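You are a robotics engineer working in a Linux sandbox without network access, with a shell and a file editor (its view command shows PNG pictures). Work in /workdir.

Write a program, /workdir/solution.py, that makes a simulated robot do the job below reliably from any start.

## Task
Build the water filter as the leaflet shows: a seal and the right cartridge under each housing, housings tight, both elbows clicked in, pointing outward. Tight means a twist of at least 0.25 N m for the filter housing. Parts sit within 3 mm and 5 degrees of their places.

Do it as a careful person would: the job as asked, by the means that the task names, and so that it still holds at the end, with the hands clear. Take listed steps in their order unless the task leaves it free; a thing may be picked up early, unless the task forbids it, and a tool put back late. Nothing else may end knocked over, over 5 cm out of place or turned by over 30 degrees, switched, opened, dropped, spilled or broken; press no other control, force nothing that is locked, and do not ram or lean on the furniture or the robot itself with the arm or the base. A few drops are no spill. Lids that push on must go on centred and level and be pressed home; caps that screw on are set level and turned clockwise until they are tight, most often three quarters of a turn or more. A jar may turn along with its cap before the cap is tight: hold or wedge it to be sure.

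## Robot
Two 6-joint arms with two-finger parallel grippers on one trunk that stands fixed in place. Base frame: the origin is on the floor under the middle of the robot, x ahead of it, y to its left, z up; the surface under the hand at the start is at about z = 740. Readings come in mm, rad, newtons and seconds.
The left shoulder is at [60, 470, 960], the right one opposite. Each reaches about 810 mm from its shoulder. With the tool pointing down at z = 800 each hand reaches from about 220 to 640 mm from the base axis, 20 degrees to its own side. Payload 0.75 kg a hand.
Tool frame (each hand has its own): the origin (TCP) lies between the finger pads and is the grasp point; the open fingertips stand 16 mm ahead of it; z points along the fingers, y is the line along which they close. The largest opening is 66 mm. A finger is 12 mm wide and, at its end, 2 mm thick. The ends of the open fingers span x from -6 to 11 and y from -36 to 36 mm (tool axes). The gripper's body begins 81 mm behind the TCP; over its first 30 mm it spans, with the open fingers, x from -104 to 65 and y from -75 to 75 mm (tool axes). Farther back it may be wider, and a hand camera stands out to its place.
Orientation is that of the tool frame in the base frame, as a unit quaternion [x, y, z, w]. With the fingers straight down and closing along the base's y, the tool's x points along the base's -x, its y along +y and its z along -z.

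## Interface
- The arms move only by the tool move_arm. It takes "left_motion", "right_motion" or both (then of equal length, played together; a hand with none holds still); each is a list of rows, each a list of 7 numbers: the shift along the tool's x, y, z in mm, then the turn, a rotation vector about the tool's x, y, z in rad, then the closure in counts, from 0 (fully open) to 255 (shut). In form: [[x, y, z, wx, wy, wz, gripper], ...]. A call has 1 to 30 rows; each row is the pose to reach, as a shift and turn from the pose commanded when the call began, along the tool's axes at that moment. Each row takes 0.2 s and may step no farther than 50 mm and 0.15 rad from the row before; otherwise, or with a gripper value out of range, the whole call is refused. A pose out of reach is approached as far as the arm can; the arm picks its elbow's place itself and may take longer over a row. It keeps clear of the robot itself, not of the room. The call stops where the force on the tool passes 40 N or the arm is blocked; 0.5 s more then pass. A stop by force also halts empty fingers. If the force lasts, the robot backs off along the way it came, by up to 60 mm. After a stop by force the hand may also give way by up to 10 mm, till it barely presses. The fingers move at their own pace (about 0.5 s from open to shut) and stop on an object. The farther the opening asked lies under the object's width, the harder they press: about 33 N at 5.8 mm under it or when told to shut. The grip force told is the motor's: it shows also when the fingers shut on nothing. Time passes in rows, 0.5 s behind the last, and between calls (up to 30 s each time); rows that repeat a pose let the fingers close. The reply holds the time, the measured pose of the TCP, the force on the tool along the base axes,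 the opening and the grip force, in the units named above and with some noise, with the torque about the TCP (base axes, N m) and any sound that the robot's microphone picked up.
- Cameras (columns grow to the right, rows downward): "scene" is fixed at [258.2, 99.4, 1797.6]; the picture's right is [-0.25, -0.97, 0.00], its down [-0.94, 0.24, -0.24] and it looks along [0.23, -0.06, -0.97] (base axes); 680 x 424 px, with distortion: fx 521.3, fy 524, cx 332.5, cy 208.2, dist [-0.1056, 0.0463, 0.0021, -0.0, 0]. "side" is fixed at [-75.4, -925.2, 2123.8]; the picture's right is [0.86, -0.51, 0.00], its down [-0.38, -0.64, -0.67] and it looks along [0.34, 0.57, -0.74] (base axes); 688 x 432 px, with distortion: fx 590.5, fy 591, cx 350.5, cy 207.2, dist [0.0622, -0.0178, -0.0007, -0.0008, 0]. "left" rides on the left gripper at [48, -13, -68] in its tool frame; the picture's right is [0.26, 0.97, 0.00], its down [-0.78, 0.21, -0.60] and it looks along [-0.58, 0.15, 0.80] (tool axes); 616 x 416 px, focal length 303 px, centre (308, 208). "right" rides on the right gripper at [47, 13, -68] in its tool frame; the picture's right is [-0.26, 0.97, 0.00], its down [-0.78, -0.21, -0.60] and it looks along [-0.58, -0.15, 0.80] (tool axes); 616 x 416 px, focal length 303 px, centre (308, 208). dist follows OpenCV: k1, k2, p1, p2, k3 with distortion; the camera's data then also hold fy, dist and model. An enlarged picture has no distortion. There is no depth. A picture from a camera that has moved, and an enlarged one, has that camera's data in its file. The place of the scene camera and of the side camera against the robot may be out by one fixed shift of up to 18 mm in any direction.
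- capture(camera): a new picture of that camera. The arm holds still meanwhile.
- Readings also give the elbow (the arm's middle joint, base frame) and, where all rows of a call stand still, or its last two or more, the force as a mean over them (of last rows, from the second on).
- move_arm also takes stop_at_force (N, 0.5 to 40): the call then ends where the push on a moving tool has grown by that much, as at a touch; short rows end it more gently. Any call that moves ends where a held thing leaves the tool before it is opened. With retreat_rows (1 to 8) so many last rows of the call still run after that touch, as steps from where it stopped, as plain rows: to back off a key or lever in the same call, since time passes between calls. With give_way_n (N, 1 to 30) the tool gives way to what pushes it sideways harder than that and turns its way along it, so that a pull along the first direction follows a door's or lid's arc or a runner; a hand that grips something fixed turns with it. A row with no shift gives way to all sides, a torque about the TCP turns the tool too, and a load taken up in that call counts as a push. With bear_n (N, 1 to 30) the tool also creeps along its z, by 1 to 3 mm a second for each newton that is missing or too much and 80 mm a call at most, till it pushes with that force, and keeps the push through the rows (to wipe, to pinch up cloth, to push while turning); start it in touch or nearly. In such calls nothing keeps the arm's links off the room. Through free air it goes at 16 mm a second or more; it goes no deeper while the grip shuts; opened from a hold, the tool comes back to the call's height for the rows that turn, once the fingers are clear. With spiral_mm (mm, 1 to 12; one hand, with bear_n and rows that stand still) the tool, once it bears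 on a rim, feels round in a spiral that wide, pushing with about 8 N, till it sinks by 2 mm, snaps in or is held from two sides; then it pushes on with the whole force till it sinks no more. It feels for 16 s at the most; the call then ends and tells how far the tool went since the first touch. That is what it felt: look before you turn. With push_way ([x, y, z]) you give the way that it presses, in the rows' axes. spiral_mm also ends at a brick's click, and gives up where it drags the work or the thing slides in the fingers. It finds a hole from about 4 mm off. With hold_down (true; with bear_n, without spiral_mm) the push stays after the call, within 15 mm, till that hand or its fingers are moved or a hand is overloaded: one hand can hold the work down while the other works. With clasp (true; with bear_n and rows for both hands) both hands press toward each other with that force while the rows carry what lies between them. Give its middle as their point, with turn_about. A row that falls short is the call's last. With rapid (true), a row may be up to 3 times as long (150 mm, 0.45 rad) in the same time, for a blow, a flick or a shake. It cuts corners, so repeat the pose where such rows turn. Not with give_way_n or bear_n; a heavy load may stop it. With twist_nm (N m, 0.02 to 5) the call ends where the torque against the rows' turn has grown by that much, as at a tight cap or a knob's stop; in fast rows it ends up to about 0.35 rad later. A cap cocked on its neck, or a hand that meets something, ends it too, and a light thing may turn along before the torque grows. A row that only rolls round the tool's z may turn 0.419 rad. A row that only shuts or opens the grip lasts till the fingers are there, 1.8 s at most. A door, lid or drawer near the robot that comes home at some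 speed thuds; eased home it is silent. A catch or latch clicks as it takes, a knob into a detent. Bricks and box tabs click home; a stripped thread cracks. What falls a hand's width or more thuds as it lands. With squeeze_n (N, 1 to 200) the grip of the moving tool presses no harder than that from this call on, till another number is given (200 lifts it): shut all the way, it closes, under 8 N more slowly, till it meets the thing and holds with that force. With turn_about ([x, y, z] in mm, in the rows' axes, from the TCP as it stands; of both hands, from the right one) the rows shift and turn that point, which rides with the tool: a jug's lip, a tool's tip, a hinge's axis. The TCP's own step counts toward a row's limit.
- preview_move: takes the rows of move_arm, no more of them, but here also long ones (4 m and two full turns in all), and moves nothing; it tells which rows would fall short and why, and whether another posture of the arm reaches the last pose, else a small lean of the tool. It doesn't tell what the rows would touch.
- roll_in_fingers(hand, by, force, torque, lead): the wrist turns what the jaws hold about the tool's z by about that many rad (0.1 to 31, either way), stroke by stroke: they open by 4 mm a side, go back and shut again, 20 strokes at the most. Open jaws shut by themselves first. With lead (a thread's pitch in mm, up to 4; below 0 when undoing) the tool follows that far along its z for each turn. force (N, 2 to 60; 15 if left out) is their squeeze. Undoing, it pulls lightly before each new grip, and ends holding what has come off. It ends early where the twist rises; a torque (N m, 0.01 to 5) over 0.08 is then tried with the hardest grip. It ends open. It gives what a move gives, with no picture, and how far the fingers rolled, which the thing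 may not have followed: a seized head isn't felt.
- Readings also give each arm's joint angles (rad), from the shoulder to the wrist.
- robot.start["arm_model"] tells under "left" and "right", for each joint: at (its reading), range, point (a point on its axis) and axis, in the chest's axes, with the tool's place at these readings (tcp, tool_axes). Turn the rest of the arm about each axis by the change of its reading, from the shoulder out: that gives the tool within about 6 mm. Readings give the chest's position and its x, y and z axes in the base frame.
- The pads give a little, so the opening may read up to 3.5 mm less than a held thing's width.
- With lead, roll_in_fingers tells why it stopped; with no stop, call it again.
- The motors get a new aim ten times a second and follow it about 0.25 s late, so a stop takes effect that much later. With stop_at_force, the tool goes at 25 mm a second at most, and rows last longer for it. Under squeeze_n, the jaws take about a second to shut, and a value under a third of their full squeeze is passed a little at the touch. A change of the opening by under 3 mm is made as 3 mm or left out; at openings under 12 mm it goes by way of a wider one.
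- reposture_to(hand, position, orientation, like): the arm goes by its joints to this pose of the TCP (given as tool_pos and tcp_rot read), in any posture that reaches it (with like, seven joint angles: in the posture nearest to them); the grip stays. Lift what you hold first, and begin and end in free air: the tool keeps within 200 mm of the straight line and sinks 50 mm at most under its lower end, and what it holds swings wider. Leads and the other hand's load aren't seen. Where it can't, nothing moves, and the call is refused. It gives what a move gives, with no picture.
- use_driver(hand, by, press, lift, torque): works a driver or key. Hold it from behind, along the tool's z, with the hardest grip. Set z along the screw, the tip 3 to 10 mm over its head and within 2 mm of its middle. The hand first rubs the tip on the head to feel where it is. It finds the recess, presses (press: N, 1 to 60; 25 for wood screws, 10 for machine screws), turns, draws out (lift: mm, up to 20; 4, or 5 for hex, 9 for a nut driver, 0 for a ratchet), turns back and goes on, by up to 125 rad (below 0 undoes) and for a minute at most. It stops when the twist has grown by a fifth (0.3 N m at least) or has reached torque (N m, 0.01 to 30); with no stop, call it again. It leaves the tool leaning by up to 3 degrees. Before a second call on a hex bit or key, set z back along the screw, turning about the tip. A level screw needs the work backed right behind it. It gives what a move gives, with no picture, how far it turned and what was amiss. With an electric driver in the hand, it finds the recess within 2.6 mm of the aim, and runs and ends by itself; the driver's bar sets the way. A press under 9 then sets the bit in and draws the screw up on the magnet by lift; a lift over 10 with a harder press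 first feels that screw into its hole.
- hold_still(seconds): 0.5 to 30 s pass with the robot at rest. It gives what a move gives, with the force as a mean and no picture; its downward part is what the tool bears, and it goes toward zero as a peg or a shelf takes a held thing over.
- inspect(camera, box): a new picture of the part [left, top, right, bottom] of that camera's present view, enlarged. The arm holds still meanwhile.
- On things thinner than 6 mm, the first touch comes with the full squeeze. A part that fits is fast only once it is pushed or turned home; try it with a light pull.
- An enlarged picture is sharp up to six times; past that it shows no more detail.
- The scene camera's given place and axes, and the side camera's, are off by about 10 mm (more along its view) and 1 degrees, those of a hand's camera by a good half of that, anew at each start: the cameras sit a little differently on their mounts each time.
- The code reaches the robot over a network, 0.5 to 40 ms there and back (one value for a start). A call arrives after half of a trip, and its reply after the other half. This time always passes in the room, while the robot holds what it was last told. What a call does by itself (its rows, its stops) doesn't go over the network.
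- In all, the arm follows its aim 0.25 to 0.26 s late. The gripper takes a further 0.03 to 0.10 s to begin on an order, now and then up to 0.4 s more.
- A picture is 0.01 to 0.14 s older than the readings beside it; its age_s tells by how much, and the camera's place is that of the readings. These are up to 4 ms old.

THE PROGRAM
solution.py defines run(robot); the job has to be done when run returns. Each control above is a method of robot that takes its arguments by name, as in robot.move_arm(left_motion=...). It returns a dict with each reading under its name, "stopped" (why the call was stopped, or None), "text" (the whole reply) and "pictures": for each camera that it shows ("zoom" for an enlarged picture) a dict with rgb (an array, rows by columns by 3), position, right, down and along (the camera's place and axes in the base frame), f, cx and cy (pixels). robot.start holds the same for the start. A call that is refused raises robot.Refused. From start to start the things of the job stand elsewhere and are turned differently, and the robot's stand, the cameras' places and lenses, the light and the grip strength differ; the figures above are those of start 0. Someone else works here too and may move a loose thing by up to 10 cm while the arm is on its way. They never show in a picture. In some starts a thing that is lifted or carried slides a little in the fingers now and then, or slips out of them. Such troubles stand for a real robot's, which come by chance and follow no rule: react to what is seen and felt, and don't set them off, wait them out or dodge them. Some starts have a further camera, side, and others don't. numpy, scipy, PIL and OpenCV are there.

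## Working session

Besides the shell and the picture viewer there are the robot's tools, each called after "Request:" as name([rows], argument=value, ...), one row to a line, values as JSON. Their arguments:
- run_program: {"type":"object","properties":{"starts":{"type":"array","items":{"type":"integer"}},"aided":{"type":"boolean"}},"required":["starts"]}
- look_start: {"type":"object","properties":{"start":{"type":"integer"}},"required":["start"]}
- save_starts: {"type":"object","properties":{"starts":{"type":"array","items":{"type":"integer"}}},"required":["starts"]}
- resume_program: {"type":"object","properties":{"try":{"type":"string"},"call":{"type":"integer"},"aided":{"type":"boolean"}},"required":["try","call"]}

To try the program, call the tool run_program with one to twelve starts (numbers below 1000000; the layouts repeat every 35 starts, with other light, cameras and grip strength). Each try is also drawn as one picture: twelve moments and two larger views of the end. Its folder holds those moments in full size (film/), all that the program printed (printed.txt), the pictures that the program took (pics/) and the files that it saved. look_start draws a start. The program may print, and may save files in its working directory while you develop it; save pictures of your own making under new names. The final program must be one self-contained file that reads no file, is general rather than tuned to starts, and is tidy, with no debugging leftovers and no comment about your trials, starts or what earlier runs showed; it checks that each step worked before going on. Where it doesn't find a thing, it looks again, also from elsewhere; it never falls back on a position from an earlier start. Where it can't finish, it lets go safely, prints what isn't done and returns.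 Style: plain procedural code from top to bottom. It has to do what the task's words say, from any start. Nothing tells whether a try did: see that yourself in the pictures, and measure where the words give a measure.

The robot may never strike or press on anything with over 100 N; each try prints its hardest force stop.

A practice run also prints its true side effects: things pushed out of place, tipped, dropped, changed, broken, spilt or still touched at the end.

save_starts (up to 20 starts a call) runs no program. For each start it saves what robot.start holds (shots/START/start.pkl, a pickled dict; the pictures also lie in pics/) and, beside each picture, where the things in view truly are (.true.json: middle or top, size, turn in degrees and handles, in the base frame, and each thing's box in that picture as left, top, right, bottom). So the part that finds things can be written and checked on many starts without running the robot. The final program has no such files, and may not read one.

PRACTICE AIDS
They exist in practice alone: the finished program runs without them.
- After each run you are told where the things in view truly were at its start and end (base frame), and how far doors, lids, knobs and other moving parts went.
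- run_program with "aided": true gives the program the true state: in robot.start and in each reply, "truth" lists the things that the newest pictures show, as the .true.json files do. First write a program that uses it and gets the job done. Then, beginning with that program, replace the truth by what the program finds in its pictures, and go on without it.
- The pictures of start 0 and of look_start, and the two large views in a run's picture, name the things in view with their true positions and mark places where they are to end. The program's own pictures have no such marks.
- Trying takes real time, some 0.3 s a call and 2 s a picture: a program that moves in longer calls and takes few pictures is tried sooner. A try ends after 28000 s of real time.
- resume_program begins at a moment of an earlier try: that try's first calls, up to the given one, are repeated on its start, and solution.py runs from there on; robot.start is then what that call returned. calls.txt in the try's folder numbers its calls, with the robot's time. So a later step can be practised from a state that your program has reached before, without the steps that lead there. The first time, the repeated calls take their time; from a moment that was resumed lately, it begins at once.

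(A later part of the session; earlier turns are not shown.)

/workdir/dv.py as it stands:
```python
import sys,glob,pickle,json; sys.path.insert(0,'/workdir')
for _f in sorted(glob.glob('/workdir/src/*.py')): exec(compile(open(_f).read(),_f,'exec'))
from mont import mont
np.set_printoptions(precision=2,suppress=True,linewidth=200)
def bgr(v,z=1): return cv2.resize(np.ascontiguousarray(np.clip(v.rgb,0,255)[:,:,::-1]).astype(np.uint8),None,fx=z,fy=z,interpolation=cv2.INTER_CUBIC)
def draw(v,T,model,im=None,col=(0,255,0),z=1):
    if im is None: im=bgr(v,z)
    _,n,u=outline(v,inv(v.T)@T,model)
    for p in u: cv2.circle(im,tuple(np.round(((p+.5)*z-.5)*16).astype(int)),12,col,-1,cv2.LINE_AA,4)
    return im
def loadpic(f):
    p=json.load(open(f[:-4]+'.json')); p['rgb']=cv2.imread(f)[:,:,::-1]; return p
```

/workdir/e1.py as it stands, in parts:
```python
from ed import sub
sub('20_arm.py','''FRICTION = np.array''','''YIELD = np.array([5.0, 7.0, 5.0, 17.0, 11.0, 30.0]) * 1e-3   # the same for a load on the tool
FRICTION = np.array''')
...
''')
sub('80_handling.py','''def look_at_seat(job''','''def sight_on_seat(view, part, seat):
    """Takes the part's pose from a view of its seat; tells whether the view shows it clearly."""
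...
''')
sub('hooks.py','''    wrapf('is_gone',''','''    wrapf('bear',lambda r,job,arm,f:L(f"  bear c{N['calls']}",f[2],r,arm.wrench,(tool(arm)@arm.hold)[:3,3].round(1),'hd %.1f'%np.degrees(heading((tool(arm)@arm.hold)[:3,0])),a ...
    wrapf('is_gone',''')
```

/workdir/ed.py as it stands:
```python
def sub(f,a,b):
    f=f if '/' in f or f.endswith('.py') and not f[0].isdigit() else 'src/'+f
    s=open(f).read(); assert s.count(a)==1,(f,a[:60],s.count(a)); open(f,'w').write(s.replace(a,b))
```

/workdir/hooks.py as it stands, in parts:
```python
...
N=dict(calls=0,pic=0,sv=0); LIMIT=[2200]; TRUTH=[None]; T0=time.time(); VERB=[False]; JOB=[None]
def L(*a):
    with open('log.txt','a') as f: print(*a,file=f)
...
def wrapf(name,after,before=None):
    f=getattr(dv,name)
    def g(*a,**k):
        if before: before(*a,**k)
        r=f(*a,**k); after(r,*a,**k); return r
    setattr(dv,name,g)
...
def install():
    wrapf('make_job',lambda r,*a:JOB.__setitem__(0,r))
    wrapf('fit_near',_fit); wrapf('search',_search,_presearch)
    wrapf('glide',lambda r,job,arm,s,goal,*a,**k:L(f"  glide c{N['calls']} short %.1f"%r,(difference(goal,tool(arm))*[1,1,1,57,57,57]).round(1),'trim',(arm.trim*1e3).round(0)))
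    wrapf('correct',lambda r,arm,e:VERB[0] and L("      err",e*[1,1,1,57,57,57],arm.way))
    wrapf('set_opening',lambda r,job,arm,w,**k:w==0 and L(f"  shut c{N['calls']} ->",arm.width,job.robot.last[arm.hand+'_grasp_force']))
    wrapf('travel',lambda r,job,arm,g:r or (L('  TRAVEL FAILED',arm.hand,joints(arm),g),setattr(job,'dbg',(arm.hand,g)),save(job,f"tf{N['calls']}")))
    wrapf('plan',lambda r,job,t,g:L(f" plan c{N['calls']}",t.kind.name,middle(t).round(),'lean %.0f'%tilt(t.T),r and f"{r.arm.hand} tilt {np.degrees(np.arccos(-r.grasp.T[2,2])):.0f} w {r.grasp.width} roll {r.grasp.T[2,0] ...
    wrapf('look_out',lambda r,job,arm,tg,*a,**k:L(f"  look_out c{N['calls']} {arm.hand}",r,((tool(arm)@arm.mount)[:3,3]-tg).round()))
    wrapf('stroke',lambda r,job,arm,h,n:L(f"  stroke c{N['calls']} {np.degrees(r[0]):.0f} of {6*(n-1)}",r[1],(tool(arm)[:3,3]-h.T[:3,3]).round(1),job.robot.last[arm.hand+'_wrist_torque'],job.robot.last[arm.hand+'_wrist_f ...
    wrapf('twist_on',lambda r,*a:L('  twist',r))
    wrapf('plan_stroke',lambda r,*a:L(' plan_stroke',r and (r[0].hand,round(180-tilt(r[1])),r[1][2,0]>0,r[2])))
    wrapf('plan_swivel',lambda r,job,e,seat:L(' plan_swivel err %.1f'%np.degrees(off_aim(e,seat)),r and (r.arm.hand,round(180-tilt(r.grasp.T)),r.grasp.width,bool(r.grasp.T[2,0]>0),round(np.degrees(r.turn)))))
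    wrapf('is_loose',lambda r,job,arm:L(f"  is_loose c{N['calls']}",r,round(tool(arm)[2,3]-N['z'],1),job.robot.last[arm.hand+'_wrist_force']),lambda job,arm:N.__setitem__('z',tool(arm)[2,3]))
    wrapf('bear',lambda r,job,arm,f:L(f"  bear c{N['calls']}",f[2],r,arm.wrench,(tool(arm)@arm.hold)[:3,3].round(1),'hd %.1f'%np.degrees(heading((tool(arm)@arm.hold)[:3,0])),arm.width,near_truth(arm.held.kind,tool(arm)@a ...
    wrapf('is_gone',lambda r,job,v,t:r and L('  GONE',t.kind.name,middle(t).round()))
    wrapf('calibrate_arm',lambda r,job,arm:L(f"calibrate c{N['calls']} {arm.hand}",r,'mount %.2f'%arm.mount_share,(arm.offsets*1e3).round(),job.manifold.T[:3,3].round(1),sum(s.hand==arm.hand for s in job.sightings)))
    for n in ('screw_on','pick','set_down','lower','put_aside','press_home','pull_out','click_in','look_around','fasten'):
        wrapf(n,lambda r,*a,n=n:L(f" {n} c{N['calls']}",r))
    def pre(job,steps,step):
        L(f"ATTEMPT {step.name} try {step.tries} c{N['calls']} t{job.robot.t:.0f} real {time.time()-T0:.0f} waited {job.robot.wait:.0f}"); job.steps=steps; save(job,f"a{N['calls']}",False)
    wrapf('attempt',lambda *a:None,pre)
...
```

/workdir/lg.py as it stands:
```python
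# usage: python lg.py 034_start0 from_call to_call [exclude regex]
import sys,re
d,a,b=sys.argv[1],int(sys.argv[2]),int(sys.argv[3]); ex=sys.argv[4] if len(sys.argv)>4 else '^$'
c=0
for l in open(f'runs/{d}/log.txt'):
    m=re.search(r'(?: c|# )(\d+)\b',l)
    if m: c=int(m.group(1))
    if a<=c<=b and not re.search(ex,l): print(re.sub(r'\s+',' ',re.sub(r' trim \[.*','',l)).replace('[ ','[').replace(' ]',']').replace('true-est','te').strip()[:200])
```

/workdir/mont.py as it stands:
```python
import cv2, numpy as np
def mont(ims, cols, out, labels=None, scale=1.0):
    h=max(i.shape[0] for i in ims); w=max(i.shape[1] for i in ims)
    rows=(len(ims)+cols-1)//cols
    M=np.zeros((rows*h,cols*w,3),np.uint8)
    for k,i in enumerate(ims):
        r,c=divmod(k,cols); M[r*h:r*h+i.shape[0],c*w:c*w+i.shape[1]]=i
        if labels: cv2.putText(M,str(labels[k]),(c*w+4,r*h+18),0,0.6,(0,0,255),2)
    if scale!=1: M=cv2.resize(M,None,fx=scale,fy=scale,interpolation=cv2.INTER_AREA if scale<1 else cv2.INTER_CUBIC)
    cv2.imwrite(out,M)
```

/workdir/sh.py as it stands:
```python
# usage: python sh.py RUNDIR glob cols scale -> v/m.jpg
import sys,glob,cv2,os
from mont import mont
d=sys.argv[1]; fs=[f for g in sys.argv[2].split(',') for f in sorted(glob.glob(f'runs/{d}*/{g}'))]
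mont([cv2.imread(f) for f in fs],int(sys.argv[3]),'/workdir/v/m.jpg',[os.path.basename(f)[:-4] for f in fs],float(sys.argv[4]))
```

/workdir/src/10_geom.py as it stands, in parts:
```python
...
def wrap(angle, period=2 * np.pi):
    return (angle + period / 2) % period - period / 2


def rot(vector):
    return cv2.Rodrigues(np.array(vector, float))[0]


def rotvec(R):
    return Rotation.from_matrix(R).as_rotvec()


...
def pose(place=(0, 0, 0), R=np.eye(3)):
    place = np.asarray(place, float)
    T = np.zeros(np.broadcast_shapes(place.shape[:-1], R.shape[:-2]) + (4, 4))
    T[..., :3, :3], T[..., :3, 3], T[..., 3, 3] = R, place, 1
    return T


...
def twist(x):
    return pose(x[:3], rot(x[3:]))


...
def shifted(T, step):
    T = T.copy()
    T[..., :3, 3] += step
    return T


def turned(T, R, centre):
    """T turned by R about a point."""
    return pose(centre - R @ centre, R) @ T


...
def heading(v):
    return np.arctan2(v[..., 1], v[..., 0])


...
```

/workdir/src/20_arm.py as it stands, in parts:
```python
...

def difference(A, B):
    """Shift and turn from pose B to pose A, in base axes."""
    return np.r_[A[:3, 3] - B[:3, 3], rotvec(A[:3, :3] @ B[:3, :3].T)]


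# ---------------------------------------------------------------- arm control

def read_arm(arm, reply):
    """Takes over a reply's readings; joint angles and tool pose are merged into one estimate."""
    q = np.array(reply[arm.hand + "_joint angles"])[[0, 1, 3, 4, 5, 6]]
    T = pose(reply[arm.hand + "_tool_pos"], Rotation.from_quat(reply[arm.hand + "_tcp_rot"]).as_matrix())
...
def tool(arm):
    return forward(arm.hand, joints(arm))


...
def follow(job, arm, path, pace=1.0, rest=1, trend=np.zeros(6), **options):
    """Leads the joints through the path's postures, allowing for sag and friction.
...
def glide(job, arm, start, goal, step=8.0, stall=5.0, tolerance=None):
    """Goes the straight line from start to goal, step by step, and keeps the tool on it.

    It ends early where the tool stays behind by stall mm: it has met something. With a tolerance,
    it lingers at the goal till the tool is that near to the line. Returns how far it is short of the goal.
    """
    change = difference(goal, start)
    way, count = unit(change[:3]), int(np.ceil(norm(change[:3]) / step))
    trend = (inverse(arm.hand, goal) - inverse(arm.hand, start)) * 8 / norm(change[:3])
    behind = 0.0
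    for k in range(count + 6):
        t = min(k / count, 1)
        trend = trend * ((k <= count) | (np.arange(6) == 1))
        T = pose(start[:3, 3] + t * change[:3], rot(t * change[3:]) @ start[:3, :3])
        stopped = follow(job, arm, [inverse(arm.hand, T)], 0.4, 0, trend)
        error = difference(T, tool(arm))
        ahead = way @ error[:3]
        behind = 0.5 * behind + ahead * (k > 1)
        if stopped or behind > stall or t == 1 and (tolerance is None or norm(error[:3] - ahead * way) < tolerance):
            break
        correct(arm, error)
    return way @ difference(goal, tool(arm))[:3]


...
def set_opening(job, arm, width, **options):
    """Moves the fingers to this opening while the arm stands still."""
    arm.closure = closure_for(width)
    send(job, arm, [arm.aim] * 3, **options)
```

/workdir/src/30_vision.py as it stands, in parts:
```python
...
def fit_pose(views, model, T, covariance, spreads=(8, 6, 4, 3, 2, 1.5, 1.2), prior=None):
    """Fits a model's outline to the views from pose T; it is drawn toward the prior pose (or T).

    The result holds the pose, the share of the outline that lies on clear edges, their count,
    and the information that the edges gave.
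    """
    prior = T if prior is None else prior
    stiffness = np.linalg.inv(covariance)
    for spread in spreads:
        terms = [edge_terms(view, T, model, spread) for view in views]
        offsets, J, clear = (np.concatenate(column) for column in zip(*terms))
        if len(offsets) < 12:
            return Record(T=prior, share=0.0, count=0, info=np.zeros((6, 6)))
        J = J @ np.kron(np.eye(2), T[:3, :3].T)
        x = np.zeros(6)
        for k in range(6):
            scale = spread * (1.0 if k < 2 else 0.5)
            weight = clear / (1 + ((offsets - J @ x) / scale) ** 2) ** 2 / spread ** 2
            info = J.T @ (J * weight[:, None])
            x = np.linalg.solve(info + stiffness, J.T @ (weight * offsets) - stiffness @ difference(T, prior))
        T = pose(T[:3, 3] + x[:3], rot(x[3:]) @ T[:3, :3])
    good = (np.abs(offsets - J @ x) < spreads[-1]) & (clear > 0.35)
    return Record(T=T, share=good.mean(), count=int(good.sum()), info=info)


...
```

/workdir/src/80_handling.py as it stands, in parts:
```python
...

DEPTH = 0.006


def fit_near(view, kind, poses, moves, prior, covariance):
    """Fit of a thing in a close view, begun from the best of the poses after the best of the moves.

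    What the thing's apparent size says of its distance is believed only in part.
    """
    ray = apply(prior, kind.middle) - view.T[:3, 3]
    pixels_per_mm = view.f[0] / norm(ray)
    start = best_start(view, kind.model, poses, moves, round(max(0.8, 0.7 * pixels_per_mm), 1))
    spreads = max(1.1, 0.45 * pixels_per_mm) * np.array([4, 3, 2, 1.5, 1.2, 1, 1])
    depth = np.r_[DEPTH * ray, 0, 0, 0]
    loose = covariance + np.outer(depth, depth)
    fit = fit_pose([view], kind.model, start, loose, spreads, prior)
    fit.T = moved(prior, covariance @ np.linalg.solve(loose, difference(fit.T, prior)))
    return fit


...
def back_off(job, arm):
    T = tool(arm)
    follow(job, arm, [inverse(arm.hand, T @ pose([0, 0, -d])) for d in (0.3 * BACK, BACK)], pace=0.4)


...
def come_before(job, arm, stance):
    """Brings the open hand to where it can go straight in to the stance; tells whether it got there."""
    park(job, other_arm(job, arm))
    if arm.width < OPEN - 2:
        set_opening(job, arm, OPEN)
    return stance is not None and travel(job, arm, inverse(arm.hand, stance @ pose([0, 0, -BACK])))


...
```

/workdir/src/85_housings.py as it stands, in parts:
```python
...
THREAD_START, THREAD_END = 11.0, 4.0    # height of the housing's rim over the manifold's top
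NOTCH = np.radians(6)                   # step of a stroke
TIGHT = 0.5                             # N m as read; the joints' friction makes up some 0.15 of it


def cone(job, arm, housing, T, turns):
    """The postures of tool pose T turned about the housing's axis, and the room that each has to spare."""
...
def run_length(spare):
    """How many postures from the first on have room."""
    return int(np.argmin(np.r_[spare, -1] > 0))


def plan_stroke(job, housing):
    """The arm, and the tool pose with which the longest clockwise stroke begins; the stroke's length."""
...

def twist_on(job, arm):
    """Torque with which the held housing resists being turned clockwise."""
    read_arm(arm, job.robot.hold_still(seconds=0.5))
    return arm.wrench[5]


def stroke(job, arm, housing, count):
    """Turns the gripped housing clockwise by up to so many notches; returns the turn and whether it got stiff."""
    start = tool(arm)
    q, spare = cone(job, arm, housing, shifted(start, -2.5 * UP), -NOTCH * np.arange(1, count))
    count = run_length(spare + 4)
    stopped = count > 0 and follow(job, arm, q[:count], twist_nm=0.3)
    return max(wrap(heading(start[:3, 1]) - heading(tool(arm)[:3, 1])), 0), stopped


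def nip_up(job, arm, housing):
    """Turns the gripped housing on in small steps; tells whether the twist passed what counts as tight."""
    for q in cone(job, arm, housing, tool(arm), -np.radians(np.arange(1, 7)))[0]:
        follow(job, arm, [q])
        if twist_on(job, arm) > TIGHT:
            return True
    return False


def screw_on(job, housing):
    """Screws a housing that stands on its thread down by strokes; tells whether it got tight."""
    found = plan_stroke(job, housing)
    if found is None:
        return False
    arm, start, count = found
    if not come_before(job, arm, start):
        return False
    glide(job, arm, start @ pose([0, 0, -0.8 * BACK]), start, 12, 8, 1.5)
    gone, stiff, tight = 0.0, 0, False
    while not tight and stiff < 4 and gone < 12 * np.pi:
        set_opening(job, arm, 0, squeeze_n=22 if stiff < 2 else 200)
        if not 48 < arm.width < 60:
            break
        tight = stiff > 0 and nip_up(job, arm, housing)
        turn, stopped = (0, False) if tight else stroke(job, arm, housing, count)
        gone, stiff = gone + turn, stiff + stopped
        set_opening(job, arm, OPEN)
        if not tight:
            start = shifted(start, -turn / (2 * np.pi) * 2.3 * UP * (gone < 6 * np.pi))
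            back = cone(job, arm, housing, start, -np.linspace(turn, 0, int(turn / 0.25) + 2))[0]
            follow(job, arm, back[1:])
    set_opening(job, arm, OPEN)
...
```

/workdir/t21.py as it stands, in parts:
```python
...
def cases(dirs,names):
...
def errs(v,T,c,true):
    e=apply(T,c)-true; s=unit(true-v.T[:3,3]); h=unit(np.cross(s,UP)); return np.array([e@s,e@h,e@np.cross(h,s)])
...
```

```bash
cd /workdir && python - <<'EOF'
from ed import sub
sub('20_arm.py','''def difference(A, B):
    """Shift and turn from pose B to pose A, in base axes."""
    return np.r_[A[:3, 3] - B[:3, 3], rotvec(A[:3, :3] @ B[:3, :3].T)]


''','')
sub('10_geom.py','''def turned(T, R''','''def difference(A, B):
    """Shift and turn from pose B to pose A, in base axes."""
    return np.r_[A[:3, 3] - B[:3, 3], rotvec(A[:3, :3] @ B[:3, :3].T)]


def moved(T, change):
    return pose(T[:3, 3] + change[:3], rot(change[3:]) @ T[:3, :3])


def turned(T, R''')
sub('30_vision.py','T = pose(T[:3, 3] + x[:3], rot(x[3:]) @ T[:3, :3])','T = moved(T, x)')
sub('20_arm.py','T = pose(start[:3, 3] + t * change[:3], rot(t * change[3:]) @ start[:3, :3])','T = moved(start, t * change)')
EOF
cat > t23.py <<'EOF'
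from t21 import *
D={'034_start0':(480,0),'034_start1':(480,0)}
C=list(cases(D,['cartridge','housing']))
for dep in (1e-5,0.006,0.015):
  dv.DEPTH=dep; rows={}; print(dep)
  for f,v,k,poses,moves,prior,cov,r,who,c,true in C:
    r=fit_near(v,k,poses,moves,prior,cov)
    rows.setdefault(('hous' if k is HOUSING else 'cart',who),[]).append(np.r_[errs(v,r.T,c,true),r.share,errs(v,prior,c,true)[0]])
  for k,x in sorted(rows.items()): x=np.array(x); print(' ',k,len(x),x.mean(0),x.std(0))
EOF
python t23.py
```

```text
1e-05
  ('cart', 'fit_at_seat') 7 [ 0.14  0.    0.59  0.82 -0.51] [1.03 0.24 0.32 0.07 0.42]
  ('cart', 'look_at') 7 [ 0.37 -0.03  0.47  0.79  0.11] [0.69 0.35 0.79 0.05 0.39]
  ('cart', 'look_at_load') 22 [1.23 0.11 0.28 0.81 1.27] [0.66 0.32 0.48 0.07 1.01]
  ('hous', 'fit_at_seat') 6 [-0.77 -0.15 -0.29  0.79 -0.  ] [0.29 0.32 0.18 0.04 0.04]
  ('hous', 'look_at') 10 [-0.27  0.13  0.32  0.71  0.76] [0.96 0.35 0.7  0.09 0.53]
  ('hous', 'look_at_load') 26 [ 1.13 -0.11 -0.08  0.86  0.98] [0.96 0.41 0.74 0.1  1.17]
0.006
  ('cart', 'fit_at_seat') 7 [-0.11  0.01  0.59  0.82 -0.51] [0.8  0.24 0.32 0.07 0.42]
  ('cart', 'look_at') 7 [ 0.39 -0.03  0.47  0.78  0.11] [0.69 0.35 0.79 0.04 0.39]
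  ('cart', 'look_at_load') 22 [1.22 0.11 0.22 0.81 1.27] [0.6  0.32 0.52 0.07 1.01]
  ('hous', 'fit_at_seat') 6 [-0.37 -0.15 -0.3   0.79 -0.  ] [0.18 0.31 0.18 0.03 0.04]
  ('hous', 'look_at') 10 [-0.16  0.12  0.34  0.73  0.76] [0.88 0.36 0.72 0.1  0.53]
  ('hous', 'look_at_load') 26 [ 1.11 -0.12 -0.13  0.87  0.98] [0.99 0.4  0.72 0.09 1.17]
0.015
  ('cart', 'fit_at_seat') 7 [-0.46  0.    0.59  0.82 -0.51] [0.55 0.24 0.33 0.06 0.42]
  ('cart', 'look_at') 7 [ 0.4  -0.03  0.47  0.78  0.11] [0.69 0.35 0.79 0.05 0.39]
  ('cart', 'look_at_load') 22 [1.16 0.12 0.12 0.81 1.27] [0.7  0.32 0.59 0.08 1.01]
  ('hous', 'fit_at_seat') 6 [ 0.16 -0.14 -0.29  0.8  -0.  ] [0.09 0.31 0.16 0.04 0.04]
  ('hous', 'look_at') 10 [0.22 0.11 0.36 0.72 0.76] [0.75 0.37 0.76 0.11 0.53]
  ('hous', 'look_at_load') 26 [ 1.11 -0.08 -0.32  0.88  0.98] [1.1  0.42 0.54 0.07 1.17]
```

```bash
cd /workdir && cat > t23.py <<'EOF'
from t21 import *
D={'034_start0':(480,0),'034_start1':(480,0)}
last=''
for f,v,k,poses,moves,prior,cov,r,who,c,true in cases(D,['cartridge','housing']):
  if who=='look_at_load' and last=='look_at':
    o=[]
    for dep in (1e-5,0.006,0.015):
        dv.DEPTH=dep; r=fit_near(v,k,poses,moves,prior,cov); o.append(errs(v,r.T,c,true).round(1))
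    print(f[-16:],k.name[:4],errs(v,prior,c,true).round(1),*o)
  last=who
EOF
python t23.py; python lg.py 034_start0 560 630
```

```text
tart0/fit011.pkl soft [-2.2  3.  -1.1] [0.1 0.1 0.8] [-0.   0.1  0.8] [-0.1  0.1  0.8]
tart0/fit019.pkl carb [ 0.   0.5 -2.2] [1.  0.1 0. ] [ 0.8  0.  -0.4] [ 0.1  0.  -0.5]
tart0/fit025.pkl sedi [ 0.6  0.5 -0.3] [ 0.5  0.6 -0.4] [ 0.7  0.5 -0.2] [ 0.3  0.4 -0.2]
tart0/fit030.pkl hous [-1.   1.1  0.2] [-0.   0.1  1. ] [-0.   0.3  0.8] [-0.4  0.3  0.5]
tart0/fit035.pkl hous [-0.8 -0.2 -0.1] [0.2 0.4 0.8] [-0.2  0.5  0.3] [-0.6  0.2  0.2]
tart0/fit040.pkl hous [-0.2 -0.4  1. ] [ 0.5 -0.8 -0.6] [ 0.2 -0.7 -0.7] [-0.1 -1.  -1.1]
tart1/fit011.pkl soft [ 0.   2.8 -0.6] [ 0.2 -0.1  0.5] [0.3 0.  0.2] [-0.2  0.  -0.2]
tart1/fit021.pkl carb [ 0.9  0.7 -1.6] [ 0.9 -0.4  0.2] [ 0.9 -0.5 -0.1] [ 0.4 -0.6 -0.3]
tart1/fit025.pkl sedi [1.4 1.8 0.3] [ 1.6  0.2 -0.1] [ 1.3  0.1 -0.3] [ 1.   0.1 -0.4]
tart1/fit030.pkl hous [0.3 3.1 0.4] [ 1.9  0.2 -0.2] [ 1.7 -0.1 -0.3] [ 1.3  0.2 -0.5]
tart1/fit039.pkl hous [0.2 0.9 0.1] [0.1 0.1 0.6] [0.  0.1 0.6] [0.  0.1 0.3]
tart1/fit045.pkl hous [ 0.2 -0.4 -0.5] [ 0.5 -0.7 -0. ] [ 0.4 -0.6 -0.4] [ 0.2 -0.6 -0.5]
tart1/fit050.pkl hous [0.8 0.1 0.1] [ 1.7 -0.   0.6] [ 1.1 -0.1  0.4] [ 0.9 -0.2  0.4]
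shut c560 -> 56.4 18.9
stroke c561 143 of 144 False [0.1 -0. 113.8] [-0.17, 0.06, 0.12] [-11.6, 7.5, -1.6]
shut c564 -> 56.7 19.5
stroke c565 144 of 144 False [0.1 -1.1 113.9] [-0.23, -0.45, 0.17] [-11.6, 8.9, -3.1]
shut c568 -> 57.2 19.3
stroke c569 143 of 144 False [0.5 -1.3 113.2] [-0.25, -0.4, 0.2] [-12.3, 9.3, 0.1]
shut c572 -> 57.5 19.6
stroke c573 143 of 144 False [0.2 -0.6 111.] [-0.13, 0.01, 0.15] [-11.7, 8.1, -2.8]
shut c576 -> 56.9 19.4
# 577 stopped in row 13 (left hand): the torque grew by the amount asked []
stroke c577 63 of 144 True [-0.3 0.3 111.2] [-0.03, -0.16, -0.72] [-10.2, 9.8, -3.2]
shut c580 -> 56.9 19.6
twist -0.31
twist 0.13
twist 0.47
twist 0.42
twist 0.41
twist 0.37
# 593 stopped in row 4 (left hand): the torque grew by the amount asked []
stroke c593 10 of 144 True [-2.2 -2.3 106.] [0.27, 0.1, -0.33] [-7.0, 6.8, -3.9]
shut c596 -> 56.4 33.5
twist 0.15
twist 0.37
twist 0.39
twist 0.35
twist 0.49
twist 0.5
# 609 stopped in row 9 (left hand): the force on the tool passed its limit at 40 N (the readings are from after the stop) []
stroke c609 45 of 144 True [28.2 3.4 106.9] [0.06, 0.2, -0.17] [9.4, -8.4, 3.2]
shut c612 -> 56.7 32.3
twist 0.35
twist 0.5
twist 0.47
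twist 0.53
screw_on c623 True
look_out c624 left True [-186. 36. 76.]
fit43 c625 fit_at_seat share 0.80 n 111 moved [0.4 0.3 -0.4] [-0.2 0.2 11.3] lean 0.3 | te [1.2 -1.4 0.4] tilt 0 yaw 62.0
fasten c625 True
ATTEMPT red elbow at the inlet try 1 c630 t1145 real 1498 waited 1449
plan c630 red elbow [469. -291. 748.] lean 93 right tilt 90 w 34 roll True cost 12.3 to [299. -72. 750.] final False
```

```bash
cd /workdir && python - <<'EOF'
from ed import sub
sub('80_handling.py','''DEPTH = 0.006


def fit_near(''','def fit_near(')
sub('80_handling.py','DEPTH * ray','0.012 * ray')
EOF
for s in 0 1; do grep -h "stroke\|twist\|screw_on" runs/034_start$s/log.txt | sed 's/  */ /g' | awk '/twist/{printf "%s ", $2; next} /plan_stroke/{print; next} /True/{print; next} {split($0,a,"[][]"); split(a[4],b,","); printf "(%s:%s)", $3, b[3]}' | cut -c1-260; done; grep -n -A12 '^60[0-9]' runs/034_start0/calls.txt | head -20
```

```text
(12: 0.09) plan_stroke ('right', 10, np.False_, 25)
(144: 0.18)(144: 0.18)(144: 0.19)(144: 0.2)(144: 0.22)(144: 0.2)(144: 0.19) stroke c361 76 of 144 True [ 2.9 0.5 106.9] [-0.26, 0.13, -0.46] [7.8, 9.1, 5.0]
0.01 0.46 0.44 0.49 0.33 0.59  screw_on c379 True
(42: 0.16) plan_stroke ('left', 30, np.False_, 19)
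(108: 0.24)(108: 0.21)(108: 0.18)(108: 0.18)(108: 0.22)(108: 0.2)(108: 0.16)(108: 0.2)(108: 0.17) stroke c477 93 of 108 True [ 0.4 -4.5 109.4] [0.02, 0.17, -0.55] [12.2, -9.5, 2.9]
0.28 0.46 0.49 0.59  screw_on c491 True
(19: 0.06) plan_stroke ('left', 10, np.False_, 25)
(143: 0.15)(143: 0.17)(143: 0.1)(143: 0.12)(144: 0.17)(143: 0.2)(143: 0.15) stroke c577 63 of 144 True [ -0.3 0.3 111.2] [-0.03, -0.16, -0.72] [-10.2, 9.8, -3.2]
-0.31 0.13 0.47 0.42 0.41 0.37  stroke c593 10 of 144 True [ -2.2 -2.3 106. ] [0.27, 0.1, -0.33] [-7.0, 6.8, -3.9]
0.15 0.37 0.39 0.35 0.49 0.5  stroke c609 45 of 144 True [ 28.2 3.4 106.9] [0.06, 0.2, -0.17] [9.4, -8.4, 3.2]
0.35 0.5 0.47 0.53  screw_on c623 True
(66: 0.2) plan_stroke ('right', 10, np.False_, 25)
(144: 0.24)(144: 0.2)(144: 0.21)(144: 0.23)(144: 0.2)(144: 0.23)(143: 0.56) stroke c445 3 of 144 True [ 0.2 2.8 107.4] [0.16, 0.0, -0.14] [-10.2, -8.1, -1.5]
0.19 0.12 0.17 0.42 0.5 0.56  screw_on c463 True
(18: 0.11) plan_stroke ('left', 30, np.False_, 21)
(120: 0.2)(120: 0.25)(120: 0.22)(120: 0.22)(120: 0.17)(120: 0.19)(120: 0.19)(120: 0.21) stroke c558 117 of 120 True [ 0.7 -1.9 125.4] [0.05, 0.13, -0.35] [12.5, -9.4, 5.2]
0.16 0.57  screw_on c568 True
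(65: 0.15) plan_stroke ('left', 10, np.False_, 25)
(144: 0.21)(144: 0.17)(144: 0.19)(144: 0.18)(144: 0.18)(144: 0.15)(144: 0.19) stroke c652 7 of 144 True [ 1.7 0.1 108.2] [0.09, -0.04, -0.15] [-8.6, 8.7, -3.6]
0.19 0.15 0.16 0.31 0.44 0.57  screw_on c670 True
600:600 1106.3 s hold_still
601:601 1107.5 s move_arm
602:602 1108.5 s hold_still
603:603 1109.7 s move_arm
604:604 1110.7 s hold_still
605:605 1111.8 s move_arm
606:606 1112.8 s hold_still
607:607 1114.0 s move_arm
608:608 1115.0 s hold_still
609:609 1117.8 s move_arm
610-610 1119.2 s move_arm
611-611 1121.5 s move_arm
612-612 1122.9 s move_arm
613-613 1124.0 s move_arm
614-614 1125.0 s hold_still
615-615 1126.2 s move_arm
616-616 1127.2 s hold_still
617-617 1128.3 s move_arm
618-618 1129.4 s hold_still
619-619 1130.5 s move_arm
```

```bash
cd /workdir && python - <<'EOF'
from ed import sub
s=open('src/85_housings.py').read()
a=s.index('def twist_on'); 
s=s[:a]+'''def stroke(job, arm, housing, count):
    """Turns the gripped housing clockwise by up to so many notches; returns the turn and whether it got stiff."""
    start = tool(arm)
    q, spare = cone(job, arm, housing, shifted(start, -2.5 * UP), -NOTCH * np.arange(1, count))
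    count = run_length(spare + 4)
    stiff = count > 0 and (follow(job, arm, q[:count], twist_nm=0.23) or arm.wrench[5] > STIFF)
    return max(wrap(heading(start[:3, 1]) - heading(tool(arm)[:3, 1])), 0), stiff


def nip_up(job, arm, housing):
    """Turns the gripped housing on in small steps till the twist is ample; returns the greatest twist."""
    most = 0.0
    for q in cone(job, arm, housing, tool(arm), -np.radians(1.5) * np.arange(1, 8))[0]:
        halted = follow(job, arm, [q], rest=2)
        most = max(most, arm.wrench[5])
        if halted or most > AMPLE:
            break
    return most


def screw_on(job, housing):
    """Screws a housing that stands on its thread down by strokes; tells whether it got tight.

    The strokes use a light grip that slips rather than strain the thread; the last bit takes the full grip.
    """
    found = plan_stroke(job, housing)
    if found is None:
        return False
    arm, start, count = found
    if not come_before(job, arm, start):
        return False
    glide(job, arm, start @ pose([0, 0, -0.8 * BACK]), start, 12, 8, 1.5)
    gone, stiff, tight, twists = 0.0, False, False, []
    while gone < 12 * np.pi and len(twists) < 8:
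        set_opening(job, arm, 0, squeeze_n=200 if stiff else 24)
        if not 48 < arm.width < 60:
            break
        if stiff:
            twists.append(nip_up(job, arm, housing))
            turn, stiff = 0.1, twists[-1] > STIFF
            tight = twists[-1] > AMPLE or len(twists) > 1 and min(twists[-2:]) > TIGHT
        else:
            turn, stiff = stroke(job, arm, housing, count)
        if tight:
            break
        set_opening(job, arm, OPEN)
        gone += max(turn, 0.3)
        start = shifted(start, -turn / (2 * np.pi) * LEAD * UP * (gone < 6 * np.pi))
        follow(job, arm, cone(job, arm, housing, start, -np.linspace(turn, 0, int(turn / 0.25) + 2))[0][1:])
    set_opening(job, arm, OPEN)
    back_off(job, arm)
    return tight
'''
s=s.replace('''NOTCH = np.radians(6)                   # step of a stroke
TIGHT = 0.5                             # N m as read; the joints' friction makes up some 0.15 of it
''','''LEAD = 2.3                              # how far it sinks in one turn
NOTCH = np.radians(6)                   # step of a stroke
STIFF, TIGHT, AMPLE = 0.36, 0.47, 0.7   # twists in N m as read; the joints' friction makes up some 0.18 of them
''')
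open('src/85_housings.py','w').write(s)
sub('hooks.py','''    wrapf('twist_on',lambda r,*a:L('  twist',r))''','''    wrapf('nip_up',lambda r,job,arm,h:L(f"  nip c{N['calls']}",r,arm.wrench))''')
EOF
python lg.py 034_start0 659 781 'glide|shut|bear'; python lg.py 034_start0 830 964 'glide|shut|bear'
```

```text
ATTEMPT red elbow at the inlet try 2 c659 t1184 real 1556 waited 1505
plan c659 red elbow [302. -60. 749.] lean 90 left tilt 70 w 34 roll False cost 4.9 to [478. 149. 788.] final True
fit46 c661 look_at share 1.00 n 144 moved [-0.6 1.5 -0.3] [-0.3 -0.4 0.1] lean 90.3 hd -0.1 | te [0.4 -2.4 0.5] tilt 90 yaw -180.0
pick c670 True
look_out c675 right True [-166. -80. 79.]
fit47 c676 look_at_load share 0.96 n 104 moved [-0.2 -0.3 -1.8] [-0.9 0.3 0.2] lean 1.2 hd 160.2 | te [1.8 -1.4 -0.3] tilt 1 yaw -19.0
fit48 c684 look_at_load share 0.98 n 106 moved [0. 0.1 -0.] [0.2 -0.1 0.3] lean 0.2 hd 160.2 | te [1.5 -1.8 -0.2] tilt 1 yaw -20.0
lower c693 True
set_down c693 True
plan_swivel err -69.9 ('left', 30, 34, True, -35)
fit49 c700 fit_at_seat share 0.98 n 108 moved [0.6 0. -1.8] [-0.3 -0.6 -3.5] lean 0.6 hd 166.4 | te [1.7 -0.8 0.5] tilt 0 yaw -14.0
plan_swivel err -76.5 ('left', 40, 34, True, -35)
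fit50 c709 fit_at_seat share 0.97 n 103 moved [0.7 -0.5 -1.7] [0.1 -0.1 -3.8] lean 0.1 hd 166.1 | te [1.7 -0.4 0.4] tilt 0 yaw -14.0
is_loose c718 True 6.6 [-0.6, 0.1, -5.8]
plan_swivel err -29.4 ('left', 60, 18, True, -29)
fit51 c730 fit_at_seat share 0.74 n 96 moved [0.9 -1. -0.2] [0.3 0.7 4.7] lean 0.8 hd 114.6 | te [0.7 -0.6 -1.2] tilt 0 yaw -64.0
look_out c731 left True [20. 48. 193.]
fit52 c732 fit_at_seat share 0.67 n 92 moved [0.5 0.1 -0.3] [-0.1 0.2 -3.6] lean 0.2 hd 116.3 | te [1.8 -1.3 -1.] tilt 0 yaw -64.0
look_out c733 left True [21. -20. 199.]
fit53 c734 fit_at_seat share 0.85 n 94 moved [0.5 0.1 -0.3] [0.2 0.3 -3.5] lean 0.3 hd 116.5 | te [1.8 -1.3 -1.1] tilt 0 yaw -64.0
plan_swivel err -26.5 ('left', 30, 18, True, -27)
fit54 c736 fit_at_seat share 0.98 n 123 moved [1.2 -0.6 -2.5] [-0.9 -0.2 -3.3] lean 0.9 hd 116.6 | te [1.1 -0.5 1.2] tilt 0 yaw -64.0
is_loose c745 True 5.6 [-1.0, 0.8, -6.0]
plan_swivel err 0.1 ('left', 30, 18, True, 0)
fit55 c755 fit_at_seat share 1.00 n 124 moved [0.7 -0.7 -2.3] [-0.7 0.2 3.4] lean 0.7 hd 93.4 | te [1.1 -0.4 1.] tilt 0 yaw -87.0
is_loose c764 True 5.7 [-0.4, 0.9, -5.9]
# 771 ['heard: snap']
is_loose c773 False 0.3 [3.3, -3.5, -15.1]
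press_home c773 True
fit56 c777 fit_at_seat share 0.98 n 119 moved [0.7 -0.5 -2.6] [-0.8 0.3 -0.6] lean 0.9 hd 89.4 | te [0.8 -0.6 0.3] tilt 0 yaw -91.0
click_in c777 True
fasten c777 True
fit61 c837 look_at_load share 0.90 n 98 moved [-0.4 0.5 0.2] [-0.4 -0.2 -0.2] lean 0.5 hd -160.5 | te [1.3 -0.8 0.1] tilt 2 yaw -159.0
lower c847 True
set_down c847 True
plan_swivel err 70.4 ('right', 30, 34, True, 35)
fit62 c854 fit_at_seat share 0.99 n 108 moved [1.6 0.1 -2.] [0.5 0. -0.9] lean 0.5 hd -161.0 | te [0.9 -1.7 0.7] tilt 0 yaw -161.0
is_loose c863 True 6.4 [1.0, -0.3, -5.6]
plan_swivel err 24.3 ('right', 30, 18, True, 24)
fit63 c875 fit_at_seat share 0.99 n 122 moved [1.4 -0.2 -3.4] [1.4 -0.2 3.4] lean 1.4 hd -116.7 | te [0.3 -1.1 2.2] tilt 0 yaw -116.0
is_loose c884 True 5.6 [1.9, 1.1, -5.5]
plan_swivel err 0.2 ('right', 30, 18, True, 0)
fit64 c894 fit_at_seat share 0.98 n 121 moved [0.5 0.2 -2.4] [1. -0. -5.4] lean 1.0 hd -105.4 | te [1.2 -1.7 1.2] tilt 0 yaw -105.0
plan_swivel err 15.4 ('right', 40, 18, True, 15)
fit65 c896 fit_at_seat share 0.79 n 100 moved [1.2 0.1 -1.8] [0.4 0.3 5.] lean 0.5 hd -105.1 | te [1.2 -1.6 0.5] tilt 0 yaw -105.0
is_loose c905 True 6.5 [1.6, -0.3, -7.1]
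plan_swivel err 0.1 ('right', 40, 18, True, 0)
fit66 c914 fit_at_seat share 0.72 n 92 moved [1.3 -0.1 -1.4] [0.4 0.6 0.6] lean 0.7 hd -89.5 | te [0.7 -1.1 0.1] tilt 0 yaw -89.0
look_out c915 right True [19. -49. 193.]
fit67 c916 fit_at_seat share 0.72 n 91 moved [-0.3 -0.3 -0.6] [0.2 0.1 0.8] lean 0.2 hd -89.3 | te [2.2 -0.9 -0.7] tilt 0 yaw -89.0
look_out c917 right True [31. 12. 256.]
fit68 c918 fit_at_seat share 0.89 n 99 moved [-0.3 -0.3 -0.4] [0.1 0.1 0.6] lean 0.2 hd -89.5 | te [2.1 -0.8 -1.] tilt 0 yaw -89.0
plan_swivel err -0.6 ('right', 50, 18, True, -1)
fit69 c920 fit_at_seat share 0.59 n 78 moved [1.3 -0.1 -1.1] [0.3 0.7 0.3] lean 0.7 hd -89.7 | te [0.7 -1.1 -0.2] tilt 0 yaw -89.0
look_out c921 right True [36. -39. 193.]
fit70 c922 fit_at_seat share 0.66 n 89 moved [-0.3 -0.3 -0.6] [0.2 0. 0.8] lean 0.2 hd -89.2 | te [2.1 -0.9 -0.8] tilt 0 yaw -89.0
look_out c923 right True [24. 26. 256.]
fit71 c924 fit_at_seat share 0.83 n 99 moved [-0.2 -0.3 -0.7] [0.2 -0. 0.4] lean 0.2 hd -89.7 | te [2.1 -0.9 -0.7] tilt 0 yaw -89.0
plan_swivel err -0.4 ('right', 60, 18, True, 0)
fit72 c926 fit_at_seat share 0.69 n 90 moved [1.1 0.8 -0.9] [-0.3 0.9 1.2] lean 0.9 hd -88.9 | te [0.8 -1.9 -0.5] tilt 0 yaw -89.0
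look_out c927 right True [36. -38. 192.]
fit73 c928 fit_at_seat share 0.67 n 90 moved [-0.3 -0.3 -0.6] [0.3 -0. 0.8] lean 0.3 hd -89.2 | te [2.1 -0.9 -0.7] tilt 0 yaw -89.0
look_out c929 right True [23. 26. 258.]
fit74 c930 fit_at_seat share 0.81 n 98 moved [-0.2 -0.2 -0.7] [0.1 0. 0.5] lean 0.1 hd -89.6 | te [2.1 -0.9 -0.7] tilt 0 yaw -89.0
click_in c930 False
fasten c930 False
ATTEMPT blue elbow at the outlet try 3 c935 t1550 real 2054 waited 1992
plan_swivel err -0.5 ('right', 25, 18, True, -1)
fit75 c937 fit_at_seat share 0.95 n 121 moved [1. -0.6 -1.5] [0.8 0.6 0.7] lean 1.0 hd -89.4 | te [0.9 -0.6 0.2] tilt 0 yaw -89.0
is_loose c946 True 5.1 [6.7, 2.8, -5.2]
# 953 ['heard: snap']
is_loose c955 False 0.0 [4.7, 3.1, -14.6]
press_home c955 True
fit76 c959 fit_at_seat share 0.98 n 124 moved [1.1 -0.6 -2.8] [0.7 0.1 -1.2] lean 0.7 hd -91.3 | te [0.9 -0.7 0.4] tilt 0 yaw -91.0
click_in c959 True
fasten c959 True
END c964 t1584 real 2098 waited 2035 cpu 66
```

```bash
cd /workdir && python lg.py 034_start0 700 712; python lg.py 034_start1 706 956 'glide|shut|bear|is_loose|look_at_load' | cut -c1-150; python sh.py 034_start0 'fit049.jpg,fit051.jpg,fit066.jpg,fit067.jpg' 2 0.8
```

```text
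fit49 c700 fit_at_seat share 0.98 n 108 moved [0.6 0. -1.8] [-0.3 -0.6 -3.5] lean 0.6 hd 166.4 | te [1.7 -0.8 0.5] tilt 0 yaw -14.0
glide c704 short 27.0 [-4. -9.4 -25.3 0.4 0.4 -0.2]
plan_swivel err -76.5 ('left', 40, 34, True, -35)
fit50 c709 fit_at_seat share 0.97 n 103 moved [0.7 -0.5 -1.7] [0.1 -0.1 -3.8] lean 0.1 hd 166.1 | te [1.7 -0.4 0.4] tilt 0 yaw -14.0
ATTEMPT red elbow at the inlet try 2 c706 t1237 real 1599 waited 1546
plan c706 red elbow [301. -60. 749.] lean 90 left tilt 60 w 34 roll False cost 5.2 to [475. 151. 788.] final True
fit56 c708 look_at share 0.93 n 131 moved [-1.1 -0.1 -0.1] [-0.5 0.5 0.] lean 90.7 hd -31.1 | te [3.5 -2.2 0.3] tilt 90 yaw 149.0
pick c717 True
look_out c721 right True [-168. -78. 81.]
lower c739 True
set_down c739 True
plan_swivel err -60.6 ('left', 30, 34, True, -28)
fit59 c746 fit_at_seat share 0.99 n 109 moved [0.2 0.1 -1.9] [-0.6 -0.7 1.7] lean 0.9 hd 152.0 | te [4.7 -3.6 0.6] tilt 0 yaw -29.0
plan_swivel err -23.0 ('left', 30, 18, True, -23)
fit60 c766 fit_at_seat share 0.97 n 118 moved [-0.3 0.3 -2.1] [-0.5 -0.3 -2.6] lean 0.5 hd 107.7 | te [5.9 -3.5 0.8] tilt 0 yaw -73.0
plan_swivel err 0.1 ('left', 40, 18, True, 0)
fit61 c784 fit_at_seat share 0.82 n 103 moved [-0.2 -0.1 -2.2] [-0.3 0.3 0.9] lean 0.5 hd 91.2 | te [5.3 -2.6 0.9] tilt 0 yaw -89.0
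# 801 ['heard: snap']
press_home c803 True
fit62 c807 fit_at_seat share 0.77 n 98 moved [-0. 0.6 -2.1] [-0.6 0.3 -0.3] lean 0.7 hd 90.0 | te [5. -3.2 -0.2] tilt 0 yaw -91.0
click_in c807 True
fasten c807 True
ATTEMPT blue elbow at the outlet try 1 c812 t1384 real 1803 waited 1746
plan c812 blue elbow [747. -328. 748.] lean 89 right tilt 140 w 34 roll False cost 24.7 to [305. -72. 750.] final False
fit63 c814 look_at share 0.85 n 116 moved [2.2 2.2 0.2] [0.6 -0.4 -0.7] lean 89.3 hd 123.9 | te [-0.5 -5.6 0.1] tilt 90 yaw 122.0
pick c823 True
lower c832 True
set_down c832 True
fit64 c836 look_at share 0.75 n 101 moved [-3. -0.2 0.1] [0.1 0. -1.2] lean 89.9 hd 179.1 | te [3.4 -3.4 0.2] tilt 90 yaw 178.0
ATTEMPT blue elbow at the outlet try 2 c842 t1429 real 1864 waited 1804
plan c842 blue elbow [301. -57. 749.] lean 90 right tilt 70 w 34 roll False cost 5.4 to [477. -145. 788.] final True
fit65 c844 look_at share 0.99 n 132 moved [-0.4 -1. -0.3] [-0.4 -0.3 -0.4] lean 90.4 hd 178.8 | te [3.9 -2.5 0.6] tilt 90 yaw 178.0
pick c853 True
look_out c857 left True [-169. 77. 75.]
lower c881 True
set_down c881 True
plan_swivel err 89.8 ('right', 30, 34, True, 54)
fit68 c888 fit_at_seat share 0.97 n 101 moved [0.3 0.1 -2.2] [0.1 -0.7 0.4] lean 0.7 hd -179.3 | te [3.1 -2.8 0.9] tilt 0 yaw -179.0
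plan_swivel err 24.4 ('right', 30, 18, True, 24)
fit69 c910 fit_at_seat share 0.86 n 101 moved [-0.4 0.6 -2.9] [0.6 -0.5 -0.8] lean 0.8 hd -110.5 | te [3.5 -3.9 1.6] tilt 0 yaw -111.0
plan_swivel err -0.1 ('right', 30, 18, True, 0)
fit70 c928 fit_at_seat share 0.97 n 114 moved [0.2 0.7 -3.3] [1.1 0. 3.8] lean 1.1 hd -85.9 | te [3. -3.6 2.] tilt 0 yaw -86.0
# 945 ['heard: snap']
press_home c947 True
fit71 c951 fit_at_seat share 0.97 n 117 moved [0.2 0.2 -3.6] [2. -0.2 -0.9] lean 2.0 hd -90.6 | te [3.3 -3.1 1.4] tilt 0 yaw -90.0
click_in c951 True
fasten c951 True
END c956 t1584 real 2064 waited 2002 cpu 66
```

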